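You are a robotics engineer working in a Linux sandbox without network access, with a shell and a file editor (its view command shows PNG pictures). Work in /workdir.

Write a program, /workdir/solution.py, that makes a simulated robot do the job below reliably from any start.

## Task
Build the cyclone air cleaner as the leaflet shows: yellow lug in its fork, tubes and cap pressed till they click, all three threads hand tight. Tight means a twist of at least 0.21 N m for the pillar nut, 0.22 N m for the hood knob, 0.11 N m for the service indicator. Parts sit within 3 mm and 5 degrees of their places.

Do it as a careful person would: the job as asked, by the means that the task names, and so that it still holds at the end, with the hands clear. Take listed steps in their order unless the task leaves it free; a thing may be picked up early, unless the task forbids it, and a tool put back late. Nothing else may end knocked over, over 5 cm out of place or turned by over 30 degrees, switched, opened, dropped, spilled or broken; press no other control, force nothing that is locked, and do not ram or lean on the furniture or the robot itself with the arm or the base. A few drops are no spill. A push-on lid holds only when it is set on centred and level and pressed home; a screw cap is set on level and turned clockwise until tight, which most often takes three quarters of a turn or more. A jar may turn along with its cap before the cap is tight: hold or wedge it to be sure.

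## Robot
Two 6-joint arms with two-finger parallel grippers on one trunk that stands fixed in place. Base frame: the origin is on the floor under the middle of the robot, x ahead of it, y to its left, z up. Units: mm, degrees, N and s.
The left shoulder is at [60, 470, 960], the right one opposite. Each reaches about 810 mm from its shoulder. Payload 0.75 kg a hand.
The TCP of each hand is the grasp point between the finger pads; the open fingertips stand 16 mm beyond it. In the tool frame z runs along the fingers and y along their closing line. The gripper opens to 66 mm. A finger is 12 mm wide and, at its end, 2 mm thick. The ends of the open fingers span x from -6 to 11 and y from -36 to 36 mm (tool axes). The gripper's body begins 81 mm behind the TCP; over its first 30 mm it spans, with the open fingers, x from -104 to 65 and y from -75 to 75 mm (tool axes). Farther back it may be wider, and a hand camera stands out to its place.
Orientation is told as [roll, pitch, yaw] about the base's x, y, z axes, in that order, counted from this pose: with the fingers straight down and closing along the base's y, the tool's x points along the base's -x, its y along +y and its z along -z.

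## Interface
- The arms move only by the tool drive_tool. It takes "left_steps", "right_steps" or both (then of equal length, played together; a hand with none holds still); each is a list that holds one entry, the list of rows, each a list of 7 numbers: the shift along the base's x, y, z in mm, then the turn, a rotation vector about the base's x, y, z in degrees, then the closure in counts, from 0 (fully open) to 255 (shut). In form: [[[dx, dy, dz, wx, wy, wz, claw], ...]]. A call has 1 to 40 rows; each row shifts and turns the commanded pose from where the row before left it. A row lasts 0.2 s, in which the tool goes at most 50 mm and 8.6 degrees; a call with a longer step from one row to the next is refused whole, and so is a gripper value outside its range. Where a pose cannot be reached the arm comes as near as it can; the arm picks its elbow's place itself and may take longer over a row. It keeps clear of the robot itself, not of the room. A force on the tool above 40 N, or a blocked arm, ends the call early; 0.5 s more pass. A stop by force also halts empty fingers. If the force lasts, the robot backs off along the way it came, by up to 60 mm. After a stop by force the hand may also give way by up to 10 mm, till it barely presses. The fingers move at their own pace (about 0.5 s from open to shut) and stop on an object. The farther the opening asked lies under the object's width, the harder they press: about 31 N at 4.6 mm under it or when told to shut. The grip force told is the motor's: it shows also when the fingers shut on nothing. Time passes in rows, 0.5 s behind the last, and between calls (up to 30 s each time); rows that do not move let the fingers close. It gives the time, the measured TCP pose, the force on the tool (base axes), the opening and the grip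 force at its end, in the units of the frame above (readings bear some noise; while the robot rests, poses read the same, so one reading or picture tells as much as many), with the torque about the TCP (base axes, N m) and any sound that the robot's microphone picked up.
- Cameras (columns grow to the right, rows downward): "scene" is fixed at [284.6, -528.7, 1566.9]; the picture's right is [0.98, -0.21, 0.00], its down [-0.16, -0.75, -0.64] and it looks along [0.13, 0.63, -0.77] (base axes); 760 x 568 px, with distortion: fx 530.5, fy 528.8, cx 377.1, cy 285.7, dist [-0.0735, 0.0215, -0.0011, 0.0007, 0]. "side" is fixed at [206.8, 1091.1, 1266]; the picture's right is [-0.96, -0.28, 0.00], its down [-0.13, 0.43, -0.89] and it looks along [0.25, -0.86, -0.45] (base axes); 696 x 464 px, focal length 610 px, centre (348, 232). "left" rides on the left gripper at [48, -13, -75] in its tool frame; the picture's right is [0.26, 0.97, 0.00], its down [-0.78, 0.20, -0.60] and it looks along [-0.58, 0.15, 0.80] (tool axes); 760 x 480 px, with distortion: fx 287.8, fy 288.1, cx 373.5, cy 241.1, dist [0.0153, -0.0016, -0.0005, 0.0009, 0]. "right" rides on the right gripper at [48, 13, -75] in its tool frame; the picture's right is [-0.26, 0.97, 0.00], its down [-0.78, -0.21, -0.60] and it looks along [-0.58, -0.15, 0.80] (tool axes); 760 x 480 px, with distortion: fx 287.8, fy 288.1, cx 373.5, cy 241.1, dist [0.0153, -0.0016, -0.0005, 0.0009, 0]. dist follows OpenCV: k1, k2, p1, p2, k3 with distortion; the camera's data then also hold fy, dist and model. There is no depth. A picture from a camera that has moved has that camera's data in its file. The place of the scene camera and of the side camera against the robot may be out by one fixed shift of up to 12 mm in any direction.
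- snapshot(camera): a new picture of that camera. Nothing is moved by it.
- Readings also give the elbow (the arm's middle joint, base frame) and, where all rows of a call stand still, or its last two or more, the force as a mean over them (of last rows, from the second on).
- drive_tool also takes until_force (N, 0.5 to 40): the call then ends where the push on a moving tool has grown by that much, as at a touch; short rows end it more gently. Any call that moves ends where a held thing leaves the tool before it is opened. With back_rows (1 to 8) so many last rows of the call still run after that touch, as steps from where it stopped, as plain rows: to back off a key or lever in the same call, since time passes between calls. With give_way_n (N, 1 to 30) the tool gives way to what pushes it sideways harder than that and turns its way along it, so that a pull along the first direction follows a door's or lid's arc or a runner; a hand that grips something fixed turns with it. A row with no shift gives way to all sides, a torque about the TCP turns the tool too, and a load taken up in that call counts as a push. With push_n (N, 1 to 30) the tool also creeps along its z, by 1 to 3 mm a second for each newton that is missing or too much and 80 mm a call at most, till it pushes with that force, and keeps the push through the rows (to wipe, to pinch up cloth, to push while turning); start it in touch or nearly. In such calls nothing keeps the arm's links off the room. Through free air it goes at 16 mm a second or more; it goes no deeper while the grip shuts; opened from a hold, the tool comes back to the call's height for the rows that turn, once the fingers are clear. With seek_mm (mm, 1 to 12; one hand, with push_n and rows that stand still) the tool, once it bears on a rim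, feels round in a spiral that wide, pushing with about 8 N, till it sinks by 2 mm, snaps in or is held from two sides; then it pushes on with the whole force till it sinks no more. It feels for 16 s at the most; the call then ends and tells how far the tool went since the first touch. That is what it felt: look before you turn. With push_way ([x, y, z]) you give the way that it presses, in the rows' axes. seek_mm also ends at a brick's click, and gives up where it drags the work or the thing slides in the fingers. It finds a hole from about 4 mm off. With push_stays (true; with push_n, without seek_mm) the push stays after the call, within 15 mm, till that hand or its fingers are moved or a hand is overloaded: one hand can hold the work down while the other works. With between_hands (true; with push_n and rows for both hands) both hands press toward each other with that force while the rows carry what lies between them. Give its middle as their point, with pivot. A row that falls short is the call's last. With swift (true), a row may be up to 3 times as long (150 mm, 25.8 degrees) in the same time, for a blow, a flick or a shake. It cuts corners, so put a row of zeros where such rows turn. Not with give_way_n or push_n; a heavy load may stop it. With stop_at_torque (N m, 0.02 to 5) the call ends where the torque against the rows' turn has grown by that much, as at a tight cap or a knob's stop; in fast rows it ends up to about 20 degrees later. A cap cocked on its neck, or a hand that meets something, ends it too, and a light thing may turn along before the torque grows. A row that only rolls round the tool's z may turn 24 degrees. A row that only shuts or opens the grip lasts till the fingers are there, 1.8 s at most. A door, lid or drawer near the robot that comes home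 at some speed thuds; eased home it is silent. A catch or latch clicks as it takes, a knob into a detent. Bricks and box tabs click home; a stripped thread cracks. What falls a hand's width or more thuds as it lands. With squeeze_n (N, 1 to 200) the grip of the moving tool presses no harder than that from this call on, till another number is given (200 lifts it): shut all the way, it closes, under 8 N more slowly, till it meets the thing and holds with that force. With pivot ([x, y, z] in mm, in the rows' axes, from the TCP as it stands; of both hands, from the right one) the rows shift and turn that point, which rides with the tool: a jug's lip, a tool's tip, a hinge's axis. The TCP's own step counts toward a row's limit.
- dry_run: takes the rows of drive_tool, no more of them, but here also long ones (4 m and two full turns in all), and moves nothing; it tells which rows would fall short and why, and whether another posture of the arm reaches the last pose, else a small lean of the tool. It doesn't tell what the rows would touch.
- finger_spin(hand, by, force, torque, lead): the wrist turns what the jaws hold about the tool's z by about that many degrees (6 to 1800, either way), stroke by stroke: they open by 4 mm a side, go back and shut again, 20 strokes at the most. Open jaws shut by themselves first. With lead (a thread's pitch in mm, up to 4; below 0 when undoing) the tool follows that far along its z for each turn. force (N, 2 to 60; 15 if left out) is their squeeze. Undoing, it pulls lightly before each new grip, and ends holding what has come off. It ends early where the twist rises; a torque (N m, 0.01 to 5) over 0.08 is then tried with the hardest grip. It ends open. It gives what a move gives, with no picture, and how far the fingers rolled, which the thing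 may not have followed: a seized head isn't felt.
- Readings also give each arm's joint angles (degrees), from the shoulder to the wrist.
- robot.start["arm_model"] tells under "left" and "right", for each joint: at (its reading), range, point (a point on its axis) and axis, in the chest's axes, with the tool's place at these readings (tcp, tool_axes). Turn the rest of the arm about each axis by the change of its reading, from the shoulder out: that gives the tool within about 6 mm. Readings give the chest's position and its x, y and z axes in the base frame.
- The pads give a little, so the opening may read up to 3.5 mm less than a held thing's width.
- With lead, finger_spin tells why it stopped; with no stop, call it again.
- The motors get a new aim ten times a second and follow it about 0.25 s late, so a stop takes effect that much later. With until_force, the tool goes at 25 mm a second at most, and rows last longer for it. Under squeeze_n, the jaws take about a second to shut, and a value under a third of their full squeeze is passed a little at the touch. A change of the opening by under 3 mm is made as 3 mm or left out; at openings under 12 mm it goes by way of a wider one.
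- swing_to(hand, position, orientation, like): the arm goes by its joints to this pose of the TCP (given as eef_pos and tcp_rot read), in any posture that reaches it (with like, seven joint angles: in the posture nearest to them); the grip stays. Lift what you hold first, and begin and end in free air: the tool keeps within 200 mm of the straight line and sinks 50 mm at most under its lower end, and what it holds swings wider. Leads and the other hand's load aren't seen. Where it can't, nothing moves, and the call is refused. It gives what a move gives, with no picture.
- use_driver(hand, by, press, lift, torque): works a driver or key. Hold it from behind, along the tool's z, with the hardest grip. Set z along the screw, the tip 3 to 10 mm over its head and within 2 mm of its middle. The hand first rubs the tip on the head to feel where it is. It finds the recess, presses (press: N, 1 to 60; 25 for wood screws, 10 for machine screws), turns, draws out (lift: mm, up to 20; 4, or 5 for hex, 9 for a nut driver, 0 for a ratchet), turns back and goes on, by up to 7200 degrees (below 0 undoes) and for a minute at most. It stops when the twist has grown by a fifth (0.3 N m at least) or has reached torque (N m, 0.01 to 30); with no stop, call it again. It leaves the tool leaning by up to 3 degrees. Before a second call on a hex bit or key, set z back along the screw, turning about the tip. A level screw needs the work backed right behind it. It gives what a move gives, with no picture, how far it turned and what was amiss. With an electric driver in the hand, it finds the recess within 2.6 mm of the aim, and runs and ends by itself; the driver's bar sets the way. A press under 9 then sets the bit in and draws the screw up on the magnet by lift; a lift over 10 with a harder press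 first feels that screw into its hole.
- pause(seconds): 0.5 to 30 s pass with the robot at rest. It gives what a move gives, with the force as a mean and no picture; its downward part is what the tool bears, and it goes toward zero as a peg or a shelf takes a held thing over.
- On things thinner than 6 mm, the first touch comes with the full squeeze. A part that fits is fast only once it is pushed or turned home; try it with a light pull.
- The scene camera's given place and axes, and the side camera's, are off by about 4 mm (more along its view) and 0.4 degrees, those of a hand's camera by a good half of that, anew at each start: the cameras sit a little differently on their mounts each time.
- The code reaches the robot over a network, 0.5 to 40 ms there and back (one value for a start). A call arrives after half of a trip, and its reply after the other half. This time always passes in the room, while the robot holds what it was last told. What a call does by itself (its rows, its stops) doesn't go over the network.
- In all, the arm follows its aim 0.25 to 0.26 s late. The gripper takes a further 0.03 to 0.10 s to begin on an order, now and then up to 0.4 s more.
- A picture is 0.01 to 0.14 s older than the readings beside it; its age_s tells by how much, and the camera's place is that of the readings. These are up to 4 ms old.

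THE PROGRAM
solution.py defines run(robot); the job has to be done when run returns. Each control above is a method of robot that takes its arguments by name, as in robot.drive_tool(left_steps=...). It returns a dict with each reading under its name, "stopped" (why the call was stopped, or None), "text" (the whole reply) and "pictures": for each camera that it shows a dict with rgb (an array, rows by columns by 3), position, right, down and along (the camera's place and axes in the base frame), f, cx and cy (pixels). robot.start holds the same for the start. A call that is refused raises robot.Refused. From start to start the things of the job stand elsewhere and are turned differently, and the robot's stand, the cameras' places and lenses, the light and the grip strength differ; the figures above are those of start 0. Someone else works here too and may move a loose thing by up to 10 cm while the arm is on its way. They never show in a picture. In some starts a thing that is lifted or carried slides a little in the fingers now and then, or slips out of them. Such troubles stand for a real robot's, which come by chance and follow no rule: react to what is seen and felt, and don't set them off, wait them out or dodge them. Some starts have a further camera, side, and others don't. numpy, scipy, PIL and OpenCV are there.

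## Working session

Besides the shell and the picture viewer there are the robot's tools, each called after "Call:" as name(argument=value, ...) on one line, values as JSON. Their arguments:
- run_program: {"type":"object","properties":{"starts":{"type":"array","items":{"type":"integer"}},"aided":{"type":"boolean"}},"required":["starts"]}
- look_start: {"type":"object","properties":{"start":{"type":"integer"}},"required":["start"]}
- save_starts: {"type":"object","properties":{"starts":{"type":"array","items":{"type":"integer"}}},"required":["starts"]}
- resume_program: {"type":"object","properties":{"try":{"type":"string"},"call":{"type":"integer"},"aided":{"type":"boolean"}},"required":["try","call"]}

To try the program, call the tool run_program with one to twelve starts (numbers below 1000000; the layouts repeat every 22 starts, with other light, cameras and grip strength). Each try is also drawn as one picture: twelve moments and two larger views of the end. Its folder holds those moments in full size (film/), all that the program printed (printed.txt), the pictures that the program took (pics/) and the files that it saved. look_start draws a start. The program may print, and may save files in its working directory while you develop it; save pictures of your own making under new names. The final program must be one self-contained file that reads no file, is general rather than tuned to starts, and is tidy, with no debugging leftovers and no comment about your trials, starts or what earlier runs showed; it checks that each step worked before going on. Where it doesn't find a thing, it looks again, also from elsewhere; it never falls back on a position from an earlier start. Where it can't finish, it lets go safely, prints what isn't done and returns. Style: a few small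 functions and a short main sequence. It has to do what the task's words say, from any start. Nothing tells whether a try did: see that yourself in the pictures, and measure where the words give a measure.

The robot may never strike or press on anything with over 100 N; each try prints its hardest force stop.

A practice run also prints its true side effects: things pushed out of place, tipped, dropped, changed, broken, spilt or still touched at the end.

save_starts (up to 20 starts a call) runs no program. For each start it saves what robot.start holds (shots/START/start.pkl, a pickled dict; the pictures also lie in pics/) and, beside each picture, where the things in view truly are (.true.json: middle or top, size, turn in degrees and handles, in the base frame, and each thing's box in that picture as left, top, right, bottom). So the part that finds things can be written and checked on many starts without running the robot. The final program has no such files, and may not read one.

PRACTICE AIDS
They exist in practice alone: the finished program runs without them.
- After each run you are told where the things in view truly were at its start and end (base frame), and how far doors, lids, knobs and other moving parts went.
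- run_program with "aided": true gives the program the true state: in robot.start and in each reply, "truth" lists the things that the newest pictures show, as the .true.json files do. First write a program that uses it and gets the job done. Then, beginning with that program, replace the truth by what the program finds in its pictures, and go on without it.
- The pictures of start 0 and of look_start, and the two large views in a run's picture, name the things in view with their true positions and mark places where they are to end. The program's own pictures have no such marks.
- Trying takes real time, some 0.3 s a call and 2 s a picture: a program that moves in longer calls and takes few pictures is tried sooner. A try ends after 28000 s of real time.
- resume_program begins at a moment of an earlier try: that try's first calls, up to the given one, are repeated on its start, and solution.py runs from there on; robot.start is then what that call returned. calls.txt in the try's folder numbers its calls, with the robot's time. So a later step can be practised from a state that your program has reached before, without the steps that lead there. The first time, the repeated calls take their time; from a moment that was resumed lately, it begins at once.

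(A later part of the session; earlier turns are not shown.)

```bash
cd /workdir/dev; cat src/70*.py src/75*.py
```

```text
# ---------------------------------------------------------------- choosing grips and places

SPINS = turn("z", np.arange(0, 360, 10))
PALM = grid((-104, 65), (-75, 75), [-81], [1])
SKEWS = (0, -12, 12, -24, 24, -36, 36, -48, 48)
LEANS = (0, 10, 20, 30, 38, 45, 52, 60, 75, 90, 105, 120, 135)


@dataclass
class Hold:
    """How a kind of part is gripped: the pads' height for a grip along and across its axis, its width there, and
    how far the hand may lean off the axis."""
    along: float
    across: float
    width: float
    lean: float
    weight: float = 0
    squeeze: float = 200


HOLDS = {"cap": Hold(7.5, 8, 48.6, 45), "indicator": Hold(30, 28, 26, 135), "safety element": Hold(46, 38, 52, 135, 0.04),
         "main element": Hold(74, 77, 34, 52, 0.15), "washer": Hold(0, 0, 30, 38, squeeze=10),
         "nut": Hold(18, 12, 30, 135, 0.1), "head": Hold(72, 72, 26, 52, 0.15), "tube": Hold(34, 32, 27, 135),
         "hood": Hold(27, 28, 36, 52, 0.08), "knob": Hold(11, 11, 36, 135)}


@dataclass(order=True)
class Move:
    """A way to carry a part: the arm, the tool's pose in the part's frame, the part's pose at the end, and the angle
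    by which the closing fingers have to turn the part."""
    cost: float = np.inf
    part: Part = field(default=None, compare=False)
    arm: Arm = field(default=None, compare=False)
    grip: np.ndarray = field(default=None, compare=False)
    goal: np.ndarray = field(default=None, compare=False)
    skew: float = 0


def pinch(kind, lean):
    """The tool's pose in a part's frame that pinches it across its axis, leaning off the axis by an angle."""
    tips = 0.5 + 5 * (abs(np.sin(np.radians(lean))) + abs(np.cos(np.radians(lean))))
    height = HOLDS[kind].along if abs(lean) < 25 else HOLDS[kind].across
    deeper = 3 * ramp(abs(90 - abs(lean)), 45, 25)
    return shift(0, 0, max(height, tips)) @ turn("y", lean) @ DOWN @ shift(deeper * UP - PAD)


def grips(part, most):
    """The grips that lean off the part's axis by so much at most; beyond 90 degrees, also those from end to end."""
    found = [pinch(part.kind, lean) for lean in sorted({*LEANS, *np.negative(LEANS)}, key=abs) if abs(lean) <= most]
    if most > 90 and part.height < 50:
        found += [shift(0, 0, part.height / 2) @ turn("x", side) @ shift(-PAD) for side in (-90, 90)]
    return found


def grip_width(part, grip):
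    return part.height if abs(grip[2, 1]) > 0.7 else HOLDS[part.kind].width


def opening(part, grip, skew=0):
    return min(66, grip_width(part, grip) + 11 + 0.6 * abs(skew))


def skewed(part, grip, skew):
    """The part's pose after it has been turned on the bench about the spot that the pads grip."""
    spot = apply(part.pose @ grip, PAD)[0]
    return shift(spot) @ turn("z", skew) @ shift(-spot) @ part.pose


def pose_cost(bench, arm, poses, gap=None, *ignored):
    """How awkward tool poses are; with a gap given, also how cramped."""
    cost = (tilt(-poses) / 60) ** 2 + (poses[..., 2, 1] / 0.2) ** 2
    cost[(cost > 8) | ((poses[..., 2, :] @ PALM.T).min(-1) < bench.level + 2)] = np.inf
    if np.isfinite(cost).any():
        cost[cost < 9] += strain(arm, poses[cost < 9])[1]
    if gap is not None and np.isfinite(cost).any():
        room = bench.hand_room(arm, poses[np.isfinite(cost)], gap, *ignored, limit=12)
        cost[np.isfinite(cost)] += np.where(room > -3.5, 5 * np.exp(-room.clip(-4) / 3), np.inf)
    return cost


def hands(bench, part):
    return list(itertools.product(bench.arms, grips(part, HOLDS[part.kind].lean)))


def taking_costs(bench, part, *ignored, skews=SKEWS):
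    """What it costs to take a part, for each arm and grip, each skew and each turn about the part's axis."""
    skews = skews if abs(part.pose[2, 2]) < 0.5 and part.height < 50 else [0]

    def costs(arm, grip, skew):
        poses = skewed(part, grip, skew) @ SPINS @ grip
        missed = sum(4 * ramp(norm((poses - miss) * [1, 1, 1, 0.02], axis=(1, 2)), 0.9, 0) for miss in part.misses)
        odd = abs(skew) / 3 + 3 * abs(grip[2, 1])
        return pose_cost(bench, arm, poses, opening(part, grip, skew), part, *ignored) + missed + odd

    return np.array([[costs(arm, grip, skew) for skew in skews] for arm, grip in hands(bench, part)])


def fitting_costs(bench, part, step):
    """What it costs to set a part in, for each arm and grip and each turn; on a thread, the wrist needs room to turn."""
    costs = np.full((len(hands(bench, part)), len(SPINS)), np.inf)
    for k, grip in enumerate(grips(part, step.lean)):
        poses = step.seat(bench) @ SPINS @ grip
        q, arriving = strain(bench.left, shift(step.above * UP) @ poses)
        wound = 0 if step.lean else 9 * ramp(q[:, 5], 80, 30)
        costs[k] = pose_cost(bench, bench.left, poses, opening(part, grip), part) + arriving / 2 + wound
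    return costs


def fitting_move(bench, part, step):
    """The best way for the left arm to carry a part straight to its seat; only the head has to arrive in one turn."""
    costs = taking_costs(bench, part, skews=[0])[:, 0, :, None] + fitting_costs(bench, part, step)[:, None]
    if part.kind == "head":
        costs[:, ~np.eye(len(SPINS), dtype=bool)] = np.inf
    hand, i, j = np.unravel_index(costs.argmin(), costs.shape)
    arm, grip = hands(bench, part)[hand]
    return Move(costs.min(), part, arm, SPINS[i] @ grip, step.seat(bench) @ SPINS[j] @ inv(SPINS[i]))


def free_spots(bench, part, radius):
    """Well-spread spots on the bench or the rack where a part can be set down, and what speaks against each."""
    rack, spots = bench.part("rack"), grid(range(220, 760, 12), range(-420, 760, 12), [bench.level])
    inset = ((apply(inv(rack.pose), spots)[:, None, :2] - bench.area) * [[1], [-1]]).min((1, 2))
    deck = apply(rack.pose, grid([0], [54] if radius > 40 else (6, 32, 58, 84, 110), [18]))
    inside = inset > 25 + radius / 2
    spots, brink = np.vstack([spots[inside], deck]), np.r_[ramp(inset[inside], 90, 30), np.zeros(len(deck))]
    column, on_rack = spots[:, None] + np.outer((2, 15, 40), UP), spots[:, 2] > bench.level + 9
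    room = np.where(on_rack, *(bench.room(column, part, ground, limit=150).min(1) for ground in (rack, None))) - radius
    room = np.min([room, *(ghost.distance(spots * [1, 1, 0] + (bench.level + 2) * UP) - radius for ghost in bench.reserved)], 0)
    tower = norm((spots - bench.part("canister").middle)[:, :2], axis=1) - radius
    cost, chosen = 0.5 * on_rack + 1.5 * brink + 2 * ramp(room, 45, 8) + 1.5 * ramp(tower, 180, 100), []
    for k in np.argsort(cost + abs(spots[:, 1]) / 150):
        if room[k] > 8 and (norm(spots[chosen] - spots[k], axis=1) > 24 + abs(spots[k, 1]) / 6).all():
            chosen.append(k)
    return spots[chosen], cost[chosen]


def resting_places(bench, part):
    """Poses in which a part can wait, standing or lying, and the toll for a stop in each."""
    places, tolls = [], []
    if part.kind != "indicator":
        spots, cost = free_spots(bench, part, part.radius)
        places, tolls = [shift(spots)], [cost + 2 * (part.kind == "tube")]
    if part.kind in ("tube", "nut", "indicator", "knob"):
        lean, height = next(way for way in RESTING[part.kind] if way[0] % 180)
        spots, cost = free_spots(bench, part, part.size)
        places.append((shift(spots)[:, None] @ SPINS[::2] @ placed(part.kind, (0, 0, height), 0, lean).pose).reshape(-1, 4, 4))
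        tolls.append(np.repeat(cost, len(SPINS[::2])))
    return np.concatenate(places), np.concatenate(tolls) + 3


def hop_costs(first, costs, tolls, extra=0):
    """The least cost between one end of a part's journey and each resting place, with up to two stops between them."""
    least = (costs + first).min(1) + extra
    for _ in range(2):
        least = np.minimum(least, (costs + (costs + (least + tolls)[:, None]).min(0)).min(1))
    return least


def parking_move(bench, part, for_long=False):
    """The first move of the cheapest journey to a part's seat on which it is set down and taken anew at least once.

    Resting places are only checked for room once they turn out to lie on that journey.
    """
    step = next(step for step in STEPS if step.kind == part.kind)
    options, (places, tolls) = hands(bench, part), resting_places(bench, part)
    taking, last = taking_costs(bench, part), fitting_costs(bench, part, step).min(1)
    if last.min() > 9:
        last[:len(grips(part, step.lean))] = 5
    turns = np.stack([pose_cost(bench, arm, places[:, None] @ (SPINS @ grip)) for arm, grip in options], 1)
    first, endwise, unchecked = taking.min((1, 2)), [1.5 * abs(grip[2, 1]) for _, grip in options], np.ones(len(places), bool)
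    lingering = 9 * for_long * ramp(norm(places[:, :3, 3] - bench.relay, axis=1) - part.size, 170, 80)
    while len(places):
        costs = turns.min(2) + endwise
        onward = tolls + hop_costs(last, costs, tolls)
        through = hop_costs(first, costs, tolls, lingering) + onward
        batch = [k for k in np.argsort(through) if unchecked[k] and through[k] < through.min() + 0.5][:12]
        if not batch:
            costs += first + (onward + lingering)[:, None]
            place, hand = np.unravel_index(costs.argmin(), costs.shape)
            (arm, grip), (skew, i) = options[hand], divmod(taking[hand].argmin(), len(SPINS))
            goal = places[place] @ SPINS[turns[place, hand].argmin()] @ inv(SPINS[i])
            return Move(costs.min(), part, arm, SPINS[i] @ grip, goal, SKEWS[skew])
        for hand, (arm, grip) in enumerate(options):
            turns[batch, hand] = pose_cost(bench, arm, places[batch, None] @ (SPINS @ grip), opening(part, grip), part)
        unchecked[batch] = False
    return Move()


# ---------------------------------------------------------------- taking and putting down

def close_on(bench, move):
    """Put the open fingers around a part, off centre if it is cramped, and shut them; tells whether they hold it."""
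    arm, part, grip = move.arm, move.part, move.grip
    part.pose = skewed(part, grip, move.skew)
    ways = [(part.pose @ grip @ shift(0, aside, 0), opening(part, grip, move.skew) - less)
            for aside, less in ((0, 0), (-1.5, 0), (1.5, 0), (-3, 0), (3, 0), (0, 5))]
    pose, gap = max(ways, key=lambda way: min(bench.hand_room(arm, *way, part).round(), 2))
    arm.grip(gap)
    arm.settle(pose @ shift(0, 0, -26), 2.5)
    if part.kind == "washer":
        arm.settle(shift(3 * UP) @ pose, 1.3, step=10)
        arm.glide(shift(-UP) @ pose)
    else:
        arm.settle(pose, 1.3, step=10)
    arm.grip(0, squeeze_n=HOLDS[part.kind].squeeze)
    off = between(inv(grip), inv(arm.pose) @ part.pose)
    note('  gap', arm.gap, 'grasp off', off)  # DEV
    if not -6 < arm.gap - grip_width(part, grip) < 3:
        part.misses += (pose,)
        draw_back(arm, opening(part, grip))
        return False
    arm.held, arm.grasp, arm.load = part, moved(inv(grip), off * [1, 0, 1, 0, 1, 0]), HOLDS[part.kind].weight
    return True


def draw_back(arm, gap):
    arm.grip(gap)
    arm.held, arm.load = None, 0
    arm.glide(arm.backed_off(arm.pose, 50), 15)
    arm.grip(66)


def let_go(arm):
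    arm.held.pose = arm.pose @ arm.grasp
    draw_back(arm, opening(arm.held, inv(arm.grasp)))


def take(bench, move):
    """Have a last look at a part from just over it, and grip it unless it has moved; where that fails, find it anew."""
    arm, part = move.arm, move.part
    bench.travel(arm, arm.backed_off(skewed(part, move.grip, move.skew) @ move.grip, 35 + part.radius))
    views, others = [arm.look()], bench.others(part)
    seen = fit(rightly_turned(part, views, others), views, others, (20, 20, 1, 2, 2, 30))
    note('  hover q %.2f' % seen.quality, seen.middle - part.middle, true(part.kind, part.middle))  # DEV
    if seen.quality > 0.15:
        spin = between(part.pose, seen.pose)[3:] @ seen.pose[:3, 2] * (part.kind != "head")
        planned, part.pose = part.pose, seen.pose @ turn("z", -spin)
        if norm(between(planned, part.pose)) > 12:
            return False
        if close_on(bench, move):
            return True
    bench.search(part)
    return False


def check_hand(bench, arm, view):
    """See how the part really sits in the fingers: as it was taken, or slid."""
    part = arm.held
    part.pose = rightly_turned(Part(part.kind, view.tool @ arm.grasp), [view], bench.others(part)).pose
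    firm, slid = (fit(part, [view], bench.others(part), spread, view.tool[:3, :3], reaches) for spread, reaches in (
        ((0.7, 0.2, 0.3, 0.2, 0.5, 0.2), (3, 2, 1, 1)), ((4, 0.3, 3, 0.3, 8, 0.3), (8, 5, 3, 2, 1, 1))))
    seen = slid if slid.quality > firm.quality + 0.04 else firm
    note('in hand q %.2f %.2f' % (firm.quality, slid.quality), *[between(arm.grasp, inv(view.tool) @ s.pose) for s in (firm, slid)], tell(seen), true(part.kind, seen.middle))  # DEV
    part.pose, arm.grasp = seen.pose, inv(view.tool) @ seen.pose


def bring(bench, arm, pose):
    """Lift the held part, off the pillar if it is on it, carry it to a little over a pose, and look."""
    place = (arm.pose @ arm.grasp - bench.part("canister").pose)[:3, 3]
    rise = max(215 - place[2], 0) if norm(place[:2]) < 25 else 50
    arm.glide(forward(arm.side, arm.raised(arm.q, rise)), 10)
    bench.travel(arm, forward(arm.side, arm.raised(inverse(arm.side, pose @ inv(arm.grasp))[0], 25)))
    view = arm.look()
    check_hand(bench, arm, view)
    return view


def set_down(bench, arm, goal):
    bring(bench, arm, shift(10 * UP) @ goal)
    arm.settle(shift(8 * UP) @ goal @ inv(arm.grasp), 2)
    arm.glide(shift(-UP) @ goal @ inv(arm.grasp), 4)
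    note('  down', between(goal, arm.pose @ arm.grasp), arm.force)  # DEV
    let_go(arm)


def park(bench, move):
    """Set a part down where it is easier to take."""
    note('PARK', tell(move.part), move.arm.name, 'cost %.1f lean %.0f skew %d ends %d' % (move.cost, tilt(move.grip @ DOWN), move.skew, abs(move.grip[2, 1]) > .5), move.goal[:3, 3], 'tilt %.0f' % tilt(move.goal))  # DEV
    if take(bench, move):
        set_down(bench, move.arm, move.goal)
```

```bash
cd /workdir/dev; cat src/77*.py src/80*.py; cat job.py tr.sh
```

```text
def put_aside(bench, arm):
    """Set the held part down on a free spot."""
    part, grip = arm.held, inv(arm.grasp)
    goals, costs = resting_places(bench, part)
    goals = (goals[:, None] @ SPINS[::3]).reshape(-1, 4, 4)
    costs = pose_cost(bench, arm, goals @ grip, opening(part, grip), part) + np.repeat(costs, len(SPINS[::3]))
    if not np.isfinite(costs).any():
        raise Trouble(f"there is no room to put the {part.kind} down")
    set_down(bench, arm, goals[costs.argmin()])


def lies_on(upper, lower):
    points = upper.outline(upper.middle + 500)[0]
    return upper.middle[2] > lower.middle[2] + 4 and np.isfinite(cast([lower], points, -UP)[0]).mean() > 0.15


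def obstacles(bench, part, move):
    """The parts that lie on this one, that keep the hand from it, or that leave no room to hand it over."""
    near = [other for other in bench.loose() if other is not part]
    near.sort(key=lambda other: other.distance(part.middle))
    yield from (other for other in near if lies_on(other, part))
    cost = taking_costs(bench, part).min()
    if cost > 12:
        yield from (other for other in near[:3] if taking_costs(bench, part, other).min() + 7 < cost)
    if move.cost > cost + 20:
        yield from sorted((other for other in near if other.distance(bench.relay) < 30 + part.radius),
                          key=lambda other: other.distance(bench.relay))


def make_way(bench, part, move=None, depth=2):
    """Move a part to a handier place, or first what stands in the way of that."""
    move = move or parking_move(bench, part, for_long=True)
    obstacle = depth and next(obstacles(bench, part, move), None)
    if obstacle:
        bench.reserved.append(placed("hood", (*part.middle[:2], bench.level + 18)))
        make_way(bench, obstacle, depth=depth - 1)
        bench.reserved.pop()
    elif np.isfinite(move.cost):
        park(bench, move)
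    else:
        bench.search(part)


def fetch(bench, step):
    """Get a part for this step into the left hand, gripped so that it can be fitted; returns the move."""
    for attempt in range(10):
        parts = [part for part in bench.loose() if part.kind == step.kind]
        parts.sort(key=lambda part: norm(part.middle - shoulder(bench.left.side)))
        move = min(Move() if any(lies_on(other, part) for other in bench.loose()) else fitting_move(bench, part, step)
                   for part in parts[:3])
        note('FETCH', tell(move.part or parts[0]), 'cost %.1f' % move.cost, 'lean %.0f' % tilt(move.grip @ DOWN) if move.arm else '')  # DEV
        if move.cost > 8 + attempt and not move.cost < (detour := parking_move(bench, parts[0])).cost + attempt:
            make_way(bench, parts[0], detour)
        elif take(bench, move):
            return move
    raise Trouble(f"the {step.kind} can't be picked up")


def gather(bench):
    """Move the parts that the cleaner, once it has grown tall, would keep the hands from."""
    tower = [Part(step.kind, step.seat(bench)) for step in STEPS if step.base == "canister"]
    for part in 2 * [part for part in bench.loose() if part.kind in ("tube", "hood", "knob")]:
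        bench.parts += tower
        cost = taking_costs(bench, part).min()
        cut_off = cost > 5 and cost > taking_costs(bench, part, *tower).min() + 5
        bench.parts = bench.others(*tower)
        if cut_off:
            make_way(bench, part)


# ---------------------------------------------------------------- drawing the canister within reach

def misplacement(bench, poses):
    """By how much the canister's stud, port or outlet is too far off for the left hand to work on from straight above,
    or too near to where that hand has to lean to reach a part behind it."""
    spots = (apply(poses, [(0, 0, 0), (-112.5, 0, 0), (110.5, 0, 0)]) - shoulder(-1))[..., :2]
    excess = norm(spots, axis=-1) - [500, 560, 580]
    for part in bench.loose():
        way = (part.middle - shoulder(-1))[:2]
        if norm(way) > 650 and part.middle[1] > 20 and part.height < 50:
            excess = np.maximum(excess, [175, 130, 130] - norm(spots - way + 70 * unit(way), axis=-1))
    return excess.max(-1).clip(0)


def in_the_way(bench, path):
    """The things that the canister's plate would run into on its way through these poses."""
    swept = apply(path[1:], grid(np.linspace(-140, 140, 24), np.linspace(-75, 75, 14), [8])).reshape(-1, 3)
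    return [part for part in bench.others(bench.part("canister")) if part.distance(swept).min() < 6]


def best_pull(bench):
    """The cheapest way to slide the canister by its rim: the tool's first and last pose, and the canister's poses."""
    canister, best = bench.part("canister"), (np.inf,)
    for heading in range(60, 240, 10):
        way = turn("z", heading)[:3, 0]
        path = shift(np.outer(range(0, 260, 10), way)) @ canister.pose
        path = path[:misplacement(bench, path[1:]).argmin() + 2]
        cost = len(path) / 6 + misplacement(bench, path[-1]) / 3
        cost += sum(99 if part.kind == "rack" else part.size / 25 for part in in_the_way(bench, path))
        for spin, sway in itertools.product((-90, 90), (0, 10, 20)):
            grip = (shift(canister.pose[:3, 3] + 68 * way + 72 * UP) @ turn("z", heading) @ turn("y", sway)
                    @ turn("z", spin) @ DOWN @ shift(-PAD))
            ends = path[[0, -1]] @ inv(canister.pose) @ grip
            total = cost + sway / 5 + strain(bench.left, ends)[1].sum()
            if total < best[0]:
                best = total, ends, path
    if len(best) == 1:
        raise Trouble("the canister is out of reach")
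    note('PULL cost %.1f' % best[0], best[2][-1, :2, 3] - canister.pose[:2, 3], 'sway %.0f' % tilt(best[1][0] @ DOWN), [p.kind for p in in_the_way(bench, best[2])])  # DEV
    return best[1:]


def pull(bench, start, end):
    """Pinch the canister's rim, slide it, and look where it has got to."""
    arm, canister = bench.left, bench.part("canister")
    bench.travel(arm, arm.backed_off(start, 55))
    planned = canister.middle
    if not bench.follow(canister, [arm.look()], 0.3):
        return bench.search(canister)
    start = shift(canister.middle - planned) @ start
    arm.grip(26)
    arm.settle(start @ shift(0, 0, -25), 2)
    arm.settle(start, 2, 10)
    arm.grip(0)
    arm.glide(end, 5)
    canister.pose = shift((arm.pose - start)[:3, 3] * [1, 1, 0]) @ canister.pose
    arm.swing(arm.q)
    draw_back(arm, 26)
    if not bench.follow(canister, bench.look_at(canister, 2, 260, arm), 0.35):
        bench.search(canister)


def pull_closer(bench):
    """Clear the way, and slide the canister to where the left hand can work on it."""
    canister = bench.part("canister")
    for _ in range(4):
        if misplacement(bench, canister.pose) < 15:
            break
        ends, path = best_pull(bench)
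        bench.reserved = [Part("canister", pose) for pose in path[::-3]]
        for _ in range(12):
            for part in in_the_way(bench, path)[:1]:
                make_way(bench, part)
        bench.reserved = []
        pull(bench, *ends)


# ---------------------------------------------------------------- fitting the parts

@dataclass
class Thread:
    """Its length, its pitch, and the twist that counts as tight (N m)."""
    length: float
    pitch: float
    tight: float


@dataclass
class Step:
    """A part's seat, the height over it from which it is lowered, and how far the hand may lean meanwhile."""
    kind: str
    at: tuple
    above: float
    lean: float
    base: str = "canister"
    clicks: bool = False
    thread: Thread = None

    def seat(self, bench):
        base = bench.part(self.base).pose
        return shift(base[:3, 3]) @ turn("z", bearing(base[:, 0])) @ shift(self.at)


STEPS = [Step("cap", (110.5, 0, 50.5), 16, 45, clicks=True),
         Step("indicator", (-112.5, 0, 40), 12, 90, thread=Thread(4, 1, 0.11)),
         Step("safety element", (0, 0, 7.5), 108, 30),
         Step("main element", (0, 0, 7.5), 108, 30),
         Step("washer", (0, 0, 92), 22, 38),
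         Step("nut", (0, 0, 104.5), 17, 0, thread=Thread(7.5, 1.25, 0.21)),
         Step("head", (0, 0, 78), 132, 30),
         *(Step("tube", (*at, 36), 18, 90, "head", clicks=True) for at in TUBE_HOLES),
         Step("hood", (0, 0, 155), 55, 30),
         Step("knob", (0, 0, 198.3), 17, 0, thread=Thread(7, 1.25, 0.22))]
# Where to try a part that catches on something: shifts in x and y, and a turn.
SEEK = [(0, 0, 0), (0, 0, 2.5), (1.5, 0, -2.5), (-1.5, 0, 5), (0, 1.5, -5), (0, -1.5, 0),
        (2, 2, 2.5), (-2, -2, -2.5), (-2, 2, 7.5), (2, -2, -7.5), (3.5, 0, 0), (-3.5, 0, 0), (0, 3.5, 0), (0, -3.5, 0)]


def lower(arm, goal, above):
    """Lower the held part until something bears it; returns its height over the goal."""
    arm.settle(shift(above * UP) @ goal @ inv(arm.grasp))
    for wanted in np.arange(above - 4, -13, -4):
        went = arm.glide(shift(wanted * UP) @ goal @ inv(arm.grasp), 4)
        height = (arm.pose @ arm.grasp - goal)[2, 3]
        if not went or (arm.force[2] > 6.5 and height > wanted + 1.5) or (wanted < -2 and height > wanted + 3):
            break
    note('  lowered', between(goal, arm.pose @ arm.grasp), 'wanted %.0f' % wanted, arm.force, arm.gap)  # DEV
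    if height < -5:
        raise Trouble(f"the {arm.held.kind} missed its seat")
    return height


def press_home(arm):
    """Press down harder and harder; tells whether it clicked."""
    height = arm.pose[2, 3]
    for force in range(14, 57, 6):
        if "snap" in arm.heard or arm.force[2] > 31 or arm.pose[2, 3] < height - 5:
            break
        arm.press(force)
    note('  pressed', force, arm.force, '%.1f' % (arm.pose[2, 3] - height), arm.heard)  # DEV
    arm.swing(arm.q)
    return "snap" in arm.heard


def poke(bench, part):
    """Press a part home with the tips of the shut fingers; tells whether it clicked."""
    arm = bench.left
    poses = shift(part.pose[:3, 3] + part.height * UP) @ SPINS @ DOWN @ shift(-PAD[0], 0, -FINGER[0, 0])
    pose = poses[pose_cost(bench, arm, poses, 0, part).argmin()]
    arm.grip(0)
    bench.travel(arm, shift(30 * UP) @ pose)
    arm.settle(shift(6 * UP) @ pose)
    for depth in (3, 7, 11):
        if arm.force[2] < 5:
            arm.glide(shift(-depth * UP) @ pose, 3)
    clicked = press_home(arm)
    arm.glide(shift(40 * UP) @ pose, 10)
    arm.grip(66)
    return clicked


def catches(arm):
    """Give the held part a first turn, and tell by a light pull whether its thread has caught."""
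    arm.roll(min(arm.q[5] + 160, 240))
    height = arm.pose[2, 3]
    arm.press(-14)
    caught = arm.pose[2, 3] < height + 2.5
    note('  catch %.1f' % (arm.pose[2, 3] - height), arm.force)  # DEV
    arm.swing(arm.q)
    return caught


def has_gone_in(bench, step, height):
    """Whether the lowered part is down in its seat: the head with its lug in the fork, a nut with its thread caught."""
    arm = bench.left
    if height > (5.5 if step.thread else 3.5):
        return False
    if step.kind == "head":
        check_hand(bench, arm, arm.look())
        return abs(between(step.seat(bench), arm.held.pose)[5]) < 8
    return step.lean > 0 or catches(arm)


def insert(bench, step, goal):
    """Carry the held part to its seat and set it in; where it catches on something, try a little to the side."""
    arm, base, above = bench.left, bench.part(step.base), step.above
    goal = inv(step.seat(bench)) @ goal
    bench.follow(base, [bring(bench, arm, shift(above * UP) @ step.seat(bench) @ goal)], 0.42)
    for x, y, yaw in SEEK:
        height = lower(arm, shift(x, y, 0) @ step.seat(bench) @ goal @ turn("z", yaw), above)
        if has_gone_in(bench, step, height):
            return
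        above = min(height + 6, step.above + 10)
        arm.glide(shift(6 * UP) @ arm.pose)
        check_hand(bench, arm, arm.look())
    raise Trouble(f"the {step.kind} does not go in")


def regrip(bench, part):
    """Wind the wrist back over a part on its thread, look where exactly it is, and grip it without leaning on it."""
    arm, grip = bench.left, shift(UP) @ pinch(part.kind, 0)
    grip = SPINS[abs(inverse(arm.side, part.pose @ SPINS @ grip)[0][:, 5] - 155).argmin()] @ grip
    arm.grip(opening(part, grip) + 4)
    if norm(arm.pose[:3, 3] - (part.pose @ grip)[:3, 3]) > 15:
        bench.travel(arm, shift(45 * UP) @ part.pose @ grip)
    arm.swing(inverse(arm.side, shift(7 * UP) @ part.pose @ grip)[0])
    if not bench.follow(part, [arm.look()], 0.2):
        raise Trouble(f"the {part.kind} is not under the hand")
    arm.settle(part.pose @ grip, 1.3, 10)
    arm.grip(0, squeeze_n=200)
    if abs(arm.gap - grip_width(part, grip)) > 6:
        raise Trouble(f"the {part.kind} is not between the fingers")
    arm.swing(arm.q)


def is_tight(twists, thread):
    """Whether the last twists show a firm stop, or a lasting one that has taken well over the twist asked for."""
    return twists[-1] > 0.4 or (min(twists[-8:]) > 0.12 and max(twists[-8:]) > thread.tight + 0.08)


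def screw(bench, part, step):
    """Turn a part clockwise, stroke by stroke, until it stands still under more than the twist that is asked for."""
    arm, thread, twists = bench.left, step.thread, [0]
    for _ in range(22):
        regrip(bench, part)
        wound, first = arm.q[5], len(twists)
        while arm.q[5] > -140 and sum(twist > 0.12 for twist in twists[first:]) < 10:
            if not arm.roll(8 if max(twists[-2:]) > 0.1 else 24):
                break
            twists.append(arm.twist)
            if is_tight(twists, thread):
                note('  tight', *['%d' % (100 * t) for t in twists[first:]], arm.force, arm.gap, arm.heard)  # DEV
                part.pose[2, 3] = step.seat(bench)[2, 3] - thread.length
                return draw_back(arm, HOLDS[part.kind].width + 15)
        note('  stroke', *['%d' % (100 * t) for t in twists[first:]], arm.force, arm.gap, arm.heard, true(part.kind, part.middle))  # DEV
        sunk = thread.pitch * (wound - arm.q[5]) / 360
        part.pose[2, 3] = max(part.pose[2, 3] - sunk, step.seat(bench)[2, 3] - thread.length)
    raise Trouble(f"the {part.kind} does not get tight")


def is_seated(bench, part, step, sunk=0):
    """Look at the canister, and tell whether the part sits in its place, or so much deeper on its thread."""
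    believed, part.pose = part.pose, shift(-sunk * UP) @ step.seat(bench)
    for count in (2, 4):
        views, others = bench.look_at(part, count, 180 + part.size, bench.left), bench.others(part)
        bench.follow(bench.part("canister"), views, 0.25)
        part.pose = shift(-sunk * UP) @ step.seat(bench)
        seen = fit(rightly_turned(part, views, others), views, others, (4, 4, 1, 0.3, 0.3, 4), reaches=(5, 3, 2, 1))
        off = between(part.pose, seen.pose)
        note('SEATED?', tell(seen), off, true(part.kind, seen.middle))  # DEV
        if seen.quality > 0.25 and norm(off[:2]) < 4 and off[2] < 4 and abs(off[5]) < 8:
            part.pose, part.quality = moved(part.pose, off * [1, 1, 0, 0, 0, 1]), seen.quality
            return True
    part.pose, part.quality = (seen.pose, seen.quality) if seen.quality > 0.45 else (believed, 0)
    return False


def place(bench, step):
    """Fetch a part, set it in and see that it is in its place; one that slips on the way in may be there all the same."""
    arm, move = bench.left, fetch(bench, step)
    arm.heard = ""
    try:
        insert(bench, step, move.goal)
        if step.clicks:
            press_home(arm)
        let_go(arm)
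    except Trouble as trouble:
        if arm.held or norm((move.part.pose - step.seat(bench))[:2, 3]) > 30:
            raise
        print(f"Looking: {trouble}.")
    if not is_seated(bench, move.part, step):
        raise Trouble(f"the {step.kind} is not in its place")
    bench.fitted.append(move.part)


def fasten(bench, part, step):
    """Press a part in its place till it clicks, or screw it tight."""
    if step.clicks and "snap" not in bench.left.heard and not poke(bench, part):
        raise Trouble(f"the {step.kind} has not clicked")
    if step.thread:
        screw(bench, part, step)
        if not is_seated(bench, part, step, step.thread.length):
            raise Trouble(f"the {step.kind} is not screwed down")


def build(bench, number):
    """Do a step of the leaflet, going on from where an earlier attempt has left its part."""
    step = STEPS[number]
    for part in bench.fitted[number:]:
        if not is_seated(bench, part, step, (step.seat(bench) - part.pose)[2, 3]):
            bench.fitted.remove(part)
    if len(bench.fitted) == number:
        place(bench, step)
    fasten(bench, bench.fitted[number], step)


def free_hands(bench):
    for arm in bench.arms:
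        if arm.held:
            put_aside(bench, arm)
        elif arm.claw:
            draw_back(arm, arm.gap + 12)


def persist(action, bench, *arguments):
    """Do something; after trouble, free the hands, find what was lost and try again. Tells whether it got done."""
    for _ in range(7):
        try:
            free_hands(bench)
            for part in bench.parts:
                if not part.quality:
                    bench.search(part)
            action(bench, *arguments)
            return True
        except Trouble as trouble:
            print(f"Trouble: {trouble}.")
            note('TROUBLE', trouble)  # DEV
    return False


def run(robot):
    bench, undone = Bench(robot), []
    bench.survey()
    persist(pull_closer, bench)
    persist(gather, bench)
    for number, step in enumerate(STEPS):
        if len(bench.fitted) < number or not persist(build, bench, number):
            undone.append(step.kind)
    with suppress(Trouble):
        free_hands(bench)
    for arm in bench.arms:
        with suppress(Trouble):
            bench.go_home(arm)
    print(f"Not done: {', '.join(undone)}." if undone else "The air cleaner is built.")
def main(b):
    if not b.fitted:
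        persist(pull_closer, b); persist(gather, b)
    for number in range(len(b.fitted), UNTIL or len(STEPS)):
        note('=== STEP', STEPS[number].kind, b.left.robot.n, 'cpu %d' % time.process_time())
        if len(b.fitted) < number: return print('GAVE UP')
        if not persist(build, b, number): print('NOT DONE', STEPS[number].kind)
    for arm in b.arms: b.go_home(arm)
    note('DONE'); print('DONE')
UNTIL = None
#!/bin/bash
# tr.sh run : the trace without routine calls
grep -v '^   #.*gap [0-9.]* *$' /workdir/runs/${1/_/_start}${3-*}/trace.txt | grep -v ' view \|squeeze_n.: [0-9]*} $' | sed 's/  */ /g; s/\[ /[/g; s/\.0\b//g; s/TRUE canister.*//' | cut -c1-${2:-260}
```

```bash
cd /workdir/dev; ./tr.sh 045_21 200 | grep -n -i 'nut\|knob\|TROUBLE\|STEP' | head -70
```

```text
10:nut [518.2 -281.7 750.3] tilt 97 yaw 81.1 q 0.43
13:knob [457.3 -184.6 768.9] tilt 0.5 yaw -0 q 0.67
41:=== STEP cap 177 cpu 192
58:=== STEP indicator 229 cpu 193
87:=== STEP safety element 437 cpu 239
96:=== STEP main element 491 cpu 240
105:=== STEP washer 543 cpu 241
120:=== STEP nut 596 cpu 243
121:FETCH nut [518.2 -281.7 750.3] tilt 97 yaw 81.1 q 0.43 cost inf lean 0
122:PARK nut [518.2 -281.7 750.3] tilt 97 yaw 81.1 q 0.43 right cost 9.3 lean 45 skew 0 ends 0 [417.7 11.1 757.7] tilt 0
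123: hover q 0.53 [1.1 0.2 -0.7] TRUE nut [514, -283, 751] yaw -8 tilt 97
125:in hand q 0.33 0.36 [0.2 0. 0. 0.1 0.2 0.1] [0.4 0.2 -0.5 0.5 1.2 0.5] nut [418.8 12.9 856.6] tilt 1.1 yaw -0.2 q 0.33 TRUE nut [416, 12, 856] yaw 82 tilt 2
127:FETCH nut [417.9 12.2 812.3] tilt 0.4 yaw 0.2 q 0.43 cost 0.9 lean 0
128: hover q 0.03 [1.3 1.5 0.1] TRUE nut [500, -20, 767] yaw 73 tilt 100
129:SEARCH nut [417.9 12.2 812.3] tilt 0.4 yaw 0.2 q 0.00 TRUE nut [500, -20, 767] yaw 73 tilt 100
130:SEARCH ALL nut [503.3 -18.7 766. ] tilt 99.8 yaw 164.4 q 0.44
131:FETCH nut [503.3 -18.7 766. ] tilt 99.8 yaw 164.4 q 0.44 cost inf lean 0
132:PARK nut [503.3 -18.7 766. ] tilt 99.8 yaw 164.4 q 0.44 left cost 14.8 lean 120 skew 0 ends 0 [426.6 526. 754.2] tilt 97
133: hover q 0.33 [0.1 0.2 0.5] TRUE nut [500, -20, 767] yaw 73 tilt 100
135:in hand q 0.26 0.33 [0.5 0.6 -0.3 0. -0.1 -0.1] [2.6 0.3 -3.1 0. -0.1 -0.1] nut [403.2 480. 791.7] tilt 97.9 yaw 56.2 q 0.33 TRUE nut [405, 478, 788] yaw -30 tilt 97
137:FETCH nut [400.8 482. 753.4] tilt 97 yaw 59 q 0.44 cost inf lean 0
138:PARK nut [400.8 482. 753.4] tilt 97 yaw 59 q 0.44 left cost 9.6 lean 60 skew 0 ends 0 [417.7 11.1 757.7] tilt 0
139: hover q 0.20 [-0.2 -3.8 -1.1] TRUE nut [401, 477, 751] yaw -30 tilt 97
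143:in hand q 0.26 0.30 [-0.2 0.1 -0.2 -0.1 0.3 0.1] [-2.2 0.4 4.2 -0.2 -2.4 0.2] nut [419.5 11.2 851.7] tilt 2.1 yaw 10 q 0.30 TRUE nut [416, 9, 852] yaw 99 tilt 4
145:FETCH nut [418.6 10.8 811.4] tilt 0.3 yaw 9.9 q 0.44 cost 1.1 lean 0
146: hover q 0.02 [3.6 0. 0.1] TRUE nut [492, -51, 759] yaw 164 tilt 107
147:SEARCH nut [534.4 -51.3 750.2] tilt 97.1 yaw 75.1 q 0.46 TRUE nut [530, -54, 750] yaw -19 tilt 97
148:FETCH nut [534.4 -51.3 750.2] tilt 97.1 yaw 75.1 q 0.46 cost inf lean 0
149:PARK knob [457.3 -184.6 768.9] tilt 0.5 yaw -0 q 0.67 right cost 10.4 lean 10 skew 0 ends 0 [592. -240. 739.7] tilt 0
150: hover q 0.60 [0.5 -0.1 -0.8] TRUE knob [453, -186, 769] yaw 9 tilt 0
152:in hand q 0.41 0.42 [-1.2 0. -0.1 0.1 -0. -0. ] [-1.3 0. 0. 0.1 -0.1 -0. ] knob [594.9 -240.5 793.6] tilt 0.8 yaw -10.3 q 0.41 TRUE knob [590, -243, 795] yaw -2 tilt 1
154:FETCH nut [534.4 -51.3 750.2] tilt 97.1 yaw 75.1 q 0.46 cost inf lean 0
155:SEARCH nut [533.4 -52.1 750.3] tilt 96.9 yaw 74.6 q 0.44 TRUE nut [530, -54, 750] yaw -19 tilt 97
156:FETCH nut [533.4 -52.1 750.3] tilt 96.9 yaw 74.6 q 0.44 cost inf lean 0
157:SEARCH nut [533.3 -51.9 750.3] tilt 97.2 yaw 74.7 q 0.41 TRUE nut [530, -54, 750] yaw -19 tilt 97
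158:FETCH nut [533.3 -51.9 750.3] tilt 97.2 yaw 74.7 q 0.41 cost inf lean 0
159:SEARCH nut [533.2 -52.5 750.2] tilt 97.1 yaw 74.7 q 0.41 TRUE nut [530, -54, 750] yaw -19 tilt 97
160:FETCH nut [533.2 -52.5 750.2] tilt 97.1 yaw 74.7 q 0.41 cost inf lean 0
161:SEARCH nut [533.5 -52.4 749.9] tilt 97.3 yaw 74.7 q 0.40 TRUE nut [530, -54, 750] yaw -19 tilt 97
162:TROUBLE the nut can't be picked up
163:FETCH nut [533.5 -52.4 749.9] tilt 97.3 yaw 74.7 q 0.40 cost inf lean 0
164:SEARCH nut [533.2 -52.6 750.3] tilt 97 yaw 73.9 q 0.41 TRUE nut [530, -54, 750] yaw -19 tilt 97
165:FETCH nut [533.2 -52.6 750.3] tilt 97 yaw 73.9 q 0.41 cost inf lean 0
166:SEARCH nut [533.3 -52.6 750.3] tilt 97.2 yaw 74.7 q 0.42 TRUE nut [530, -54, 750] yaw -19 tilt 97
167:FETCH nut [533.3 -52.6 750.3] tilt 97.2 yaw 74.7 q 0.42 cost inf lean 0
168:SEARCH nut [533.6 -52.3 750.3] tilt 97 yaw 74 q 0.40 TRUE nut [530, -54, 750] yaw -19 tilt 97
169:FETCH nut [533.6 -52.3 750.3] tilt 97 yaw 74 q 0.40 cost inf lean 0
170:SEARCH nut [533.4 -52.5 750.4] tilt 97.3 yaw 74.7 q 0.41 TRUE nut [530, -54, 750] yaw -19 tilt 97
171:FETCH nut [533.4 -52.5 750.4] tilt 97.3 yaw 74.7 q 0.41 cost inf lean 0
172:SEARCH nut [533.4 -52.3 750.3] tilt 97 yaw 73.8 q 0.41 TRUE nut [530, -54, 750] yaw -19 tilt 97
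173:FETCH nut [533.4 -52.3 750.3] tilt 97 yaw 73.8 q 0.41 cost inf lean 0
174:SEARCH nut [533.4 -52.5 750.3] tilt 97.2 yaw 74.7 q 0.42 TRUE nut [530, -54, 750] yaw -19 tilt 97
175:FETCH nut [533.4 -52.5 750.3] tilt 97.2 yaw 74.7 q 0.42 cost inf lean 0
176:SEARCH nut [533.1 -52.4 750.3] tilt 97 yaw 73.9 q 0.41 TRUE nut [530, -54, 750] yaw -19 tilt 97
177:FETCH nut [533.1 -52.4 750.3] tilt 97 yaw 73.9 q 0.41 cost inf lean 0
178:SEARCH nut [533.3 -52.5 750.2] tilt 97.1 yaw 73.9 q 0.41 TRUE nut [530, -54, 750] yaw -19 tilt 97
179:FETCH nut [533.3 -52.5 750.2] tilt 97.1 yaw 73.9 q 0.41 cost inf lean 0
180:SEARCH nut [533.3 -52.6 750.3] tilt 97 yaw 73.9 q 0.41 TRUE nut [530, -54, 750] yaw -19 tilt 97
181:FETCH nut [533.3 -52.6 750.3] tilt 97 yaw 73.9 q 0.41 cost inf lean 0
182:SEARCH nut [533.2 -52.4 750.3] tilt 97.2 yaw 73.8 q 0.41 TRUE nut [530, -54, 750] yaw -19 tilt 97
183:TROUBLE the nut can't be picked up
184:FETCH nut [533.2 -52.4 750.3] tilt 97.2 yaw 73.8 q 0.41 cost inf lean 0
185:SEARCH nut [533.1 -52.6 750.2] tilt 97.1 yaw 74.6 q 0.41 TRUE nut [530, -54, 750] yaw -19 tilt 97
186:FETCH nut [533.1 -52.6 750.2] tilt 97.1 yaw 74.6 q 0.41 cost inf lean 0
187:SEARCH nut [533.3 -52.5 750.4] tilt 96.8 yaw 74.7 q 0.41 TRUE nut [530, -54, 750] yaw -19 tilt 97
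188:FETCH nut [533.3 -52.5 750.4] tilt 96.8 yaw 74.7 q 0.41 cost inf lean 0
189:SEARCH nut [532.9 -52.4 750.2] tilt 97.1 yaw 74.7 q 0.40 TRUE nut [530, -54, 750] yaw -19 tilt 97
190:FETCH nut [532.9 -52.4 750.2] tilt 97.1 yaw 74.7 q 0.40 cost inf lean 0
191:SEARCH nut [533.2 -52.5 750.3] tilt 97 yaw 73.8 q 0.40 TRUE nut [530, -54, 750] yaw -19 tilt 97
192:FETCH nut [533.2 -52.5 750.3] tilt 97 yaw 73.8 q 0.40 cost inf lean 0
```

```bash
cd /workdir/dev; cat dbg.py; cat mk.py
```

```text
# ---- development aids (not part of the final program)
import pickle, time, traceback
np.set_printoptions(precision=1, suppress=True, linewidth=200)
VIEWS = []; TRUTH = {}
NAMES = {'cleaner canister':'canister','cyclone head':'head','hood knob':'knob','pillar nut':'nut','rain hood':'hood','sealing washer':'washer','service indicator':'indicator','swirl tube':'tube','transit cap':'cap'}
_log = open('trace.txt', 'w', buffering=1)
TEXTS = open('texts.txt', 'w', buffering=1)
def note(*a): print(*a, file=_log)
class Spy:
    STD = ('eef_pos','tcp_rot','wrist_force','moment','finger_gap','grasp_force','joint angles','elbow','mean force','z of')
    def __init__(s, robot): s.r = robot; s.start = robot.start; s.Refused = robot.Refused; s.n = CALL0; s.bench = None
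    def __getattr__(s, name):
        def call(**k):
            if s.bench and name == 'swing_to' and hasattr(s.bench, 'skyline'): STATES[s.n] = state(s.bench)
            s.n += 1
            try: r = getattr(s.r, name)(**k)
            except s.Refused as e: note('#%d' % s.n, name, 'REFUSED', e); raise
            if name == 'snapshot':
                s.truth = r.get('truth'); return r
            h = k.get('hand') or ('left' if 'left_steps' in k else 'right' if 'right_steps' in k else None)
            ex = {a: b for a, b in r.items() if b is not None and not a.endswith(s.STD) and a not in ('text','time','pictures','truth','chest position','chest axes','stops so far')}
            if h or ex:
                h = h or 'left'; o = {a: b for a, b in k.items() if not a.endswith('steps') and a not in ('hand','position','orientation','like')}
                rows = np.array(k.get(h + '_steps', [[[0] * 7]])[0])
                note('   #%d %.0fs %s %s' % (s.n, r['time'], name[:5], h[0]), *([len(rows), rows[:, :3].sum(0)] if name == 'drive_tool' else []), 'p', np.array(r[h + '_eef_pos']), 'F', np.array(r.get(h + '_mean force', r[h + '_wrist_force'])).round(), 'Mz', r[h + '_moment'][2], 'gap', r[h + '_finger_gap'], o or '', ex or '')
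            if ex or name == 'finger_spin': TEXTS.write('#%d %s\n\n' % (s.n, r['text']))
            return r
        return call
STATES = {}; CALL0 = 0
def state(b):
    return pickle.dumps(dict(arms=[{k: v for k, v in a.__dict__.items() if k not in ('robot', 'reply', 'held')} | {'held': b.parts.index(a.held) if a.held else None} for a in b.arms],
        parts=[p.__dict__ for p in b.parts], fitted=[b.parts.index(p) for p in b.fitted], level=b.level))
def restore(b, st, base, live=True):
    st = pickle.loads(st); b.parts = [Part(p['kind'], p['pose']) for p in st['parts']]
    for p, d in zip(b.parts, st['parts']): p.__dict__.update(d)
    b.fitted = [b.parts[i] for i in st['fitted']]; b.level = st['level']
    for a, d in zip(b.arms, st['arms']):
        a.__dict__.update(d); a.held = None if d['held'] is None else b.parts[d['held']]
    b.chart = Chart.__new__(Chart); b.chart.__dict__.update(base['chart']); b.chart.views = []; b.skyline = base['skyline']; b.area = base['area']
_vi = View.__init__
def _view(self, arm, picture):
    _vi(self, arm, picture); self.n = len(VIEWS)
    VIEWS.append(dict(name=arm.name, read=arm.read, gap=arm.gap, error=arm.error, call=arm.robot.n, truth=arm.robot.truth, state=state(arm.robot.bench) if hasattr(arm.robot.bench, 'skyline') else None,
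        pic=dict(picture, rgb=cv2.imencode('.jpg', picture['rgb'], [cv2.IMWRITE_JPEG_QUALITY, 97, cv2.IMWRITE_JPEG_SAMPLING_FACTOR, cv2.IMWRITE_JPEG_SAMPLING_FACTOR_444])[1])))
    note('   #%d view %d' % (arm.robot.n, self.n))
View.__init__ = _view
def true(kind, near=None):
    T = [t for t in VIEWS[-1]['truth'] or [] if NAMES.get(t['name'], t['name']) == kind]
    if T:
        t = min(T, key=lambda t: norm(np.array(t['centre']) - (0 if near is None else near))); return 'TRUE %s %s yaw %s tilt %s' % (kind, t['centre'], t['yaw'], t['tilt']) + ''.join(' %s=%s' % kv for kv in t.items() if kv[0] not in ('name','centre','size','yaw','tilt','foot_top_z','box'))
    return ''
def tell(p): return '%s %s tilt %.1f yaw %.1f q %.2f' % (p.kind, p.middle, tilt(p.pose), bearing(p.pose[:, 0]), p.quality)
def dump(b):
    base = dict(chart={k: v for k, v in b.chart.__dict__.items() if k in ('level', 'low', 'cells', 'bare', 'bench')}, skyline=b.skyline, area=b.area) if hasattr(b, 'skyline') else None
    pickle.dump(dict(views=VIEWS, states=STATES, base=base), open('log.pkl', 'wb'))
RESUME = None
def start(robot):
    global CALL0
    if RESUME:
        import base64, zlib
        CALL0, st, base = pickle.loads(zlib.decompress(base64.b64decode(RESUME)))
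    spy = Spy(robot); b = spy.bench = Bench(spy)
    if RESUME: restore(b, st, base)
    else:
        b.survey(); note('level %.1f' % b.level, *[a.error for a in b.arms])
        for p in b.parts: note(tell(p))
    return b
def run(robot):
    b = start(robot)
    try: main(b)
    except Exception: note(traceback.format_exc()); print(traceback.format_exc()[-600:])
    dump(b)
"""mk.py main.py [run call]: dev build, optionally with the state to resume from"""
import sys,glob,pickle,zlib,base64
src=''.join(open(f).read() for f in sorted(glob.glob('/workdir/dev/src/*.py')))
open('/workdir/dev/lib.py','w').write(src+'\ndef note(*a): print(*a)\ndef tell(p): return "%s %s tilt %.1f q %.2f"%(p.kind,p.middle,tilt(p.pose),p.quality)\ndef true(*a): return ""\n')
s=src+open('/workdir/dev/dbg.py').read()+'\n'+open('/workdir/dev/'+sys.argv[1]).read()
if len(sys.argv)>2:
    L=pickle.load(open(glob.glob(f'/workdir/runs/{sys.argv[2]}*/log.pkl')[0],'rb'));c=max(k for k in L['states'] if k<=int(sys.argv[3]));print('resume at call',c)
    s+='\nRESUME = %r\n'%base64.b64encode(zlib.compress(pickle.dumps((c,L['states'][c],L['base']))))
open('/workdir/solution.py','w').write(s)
```

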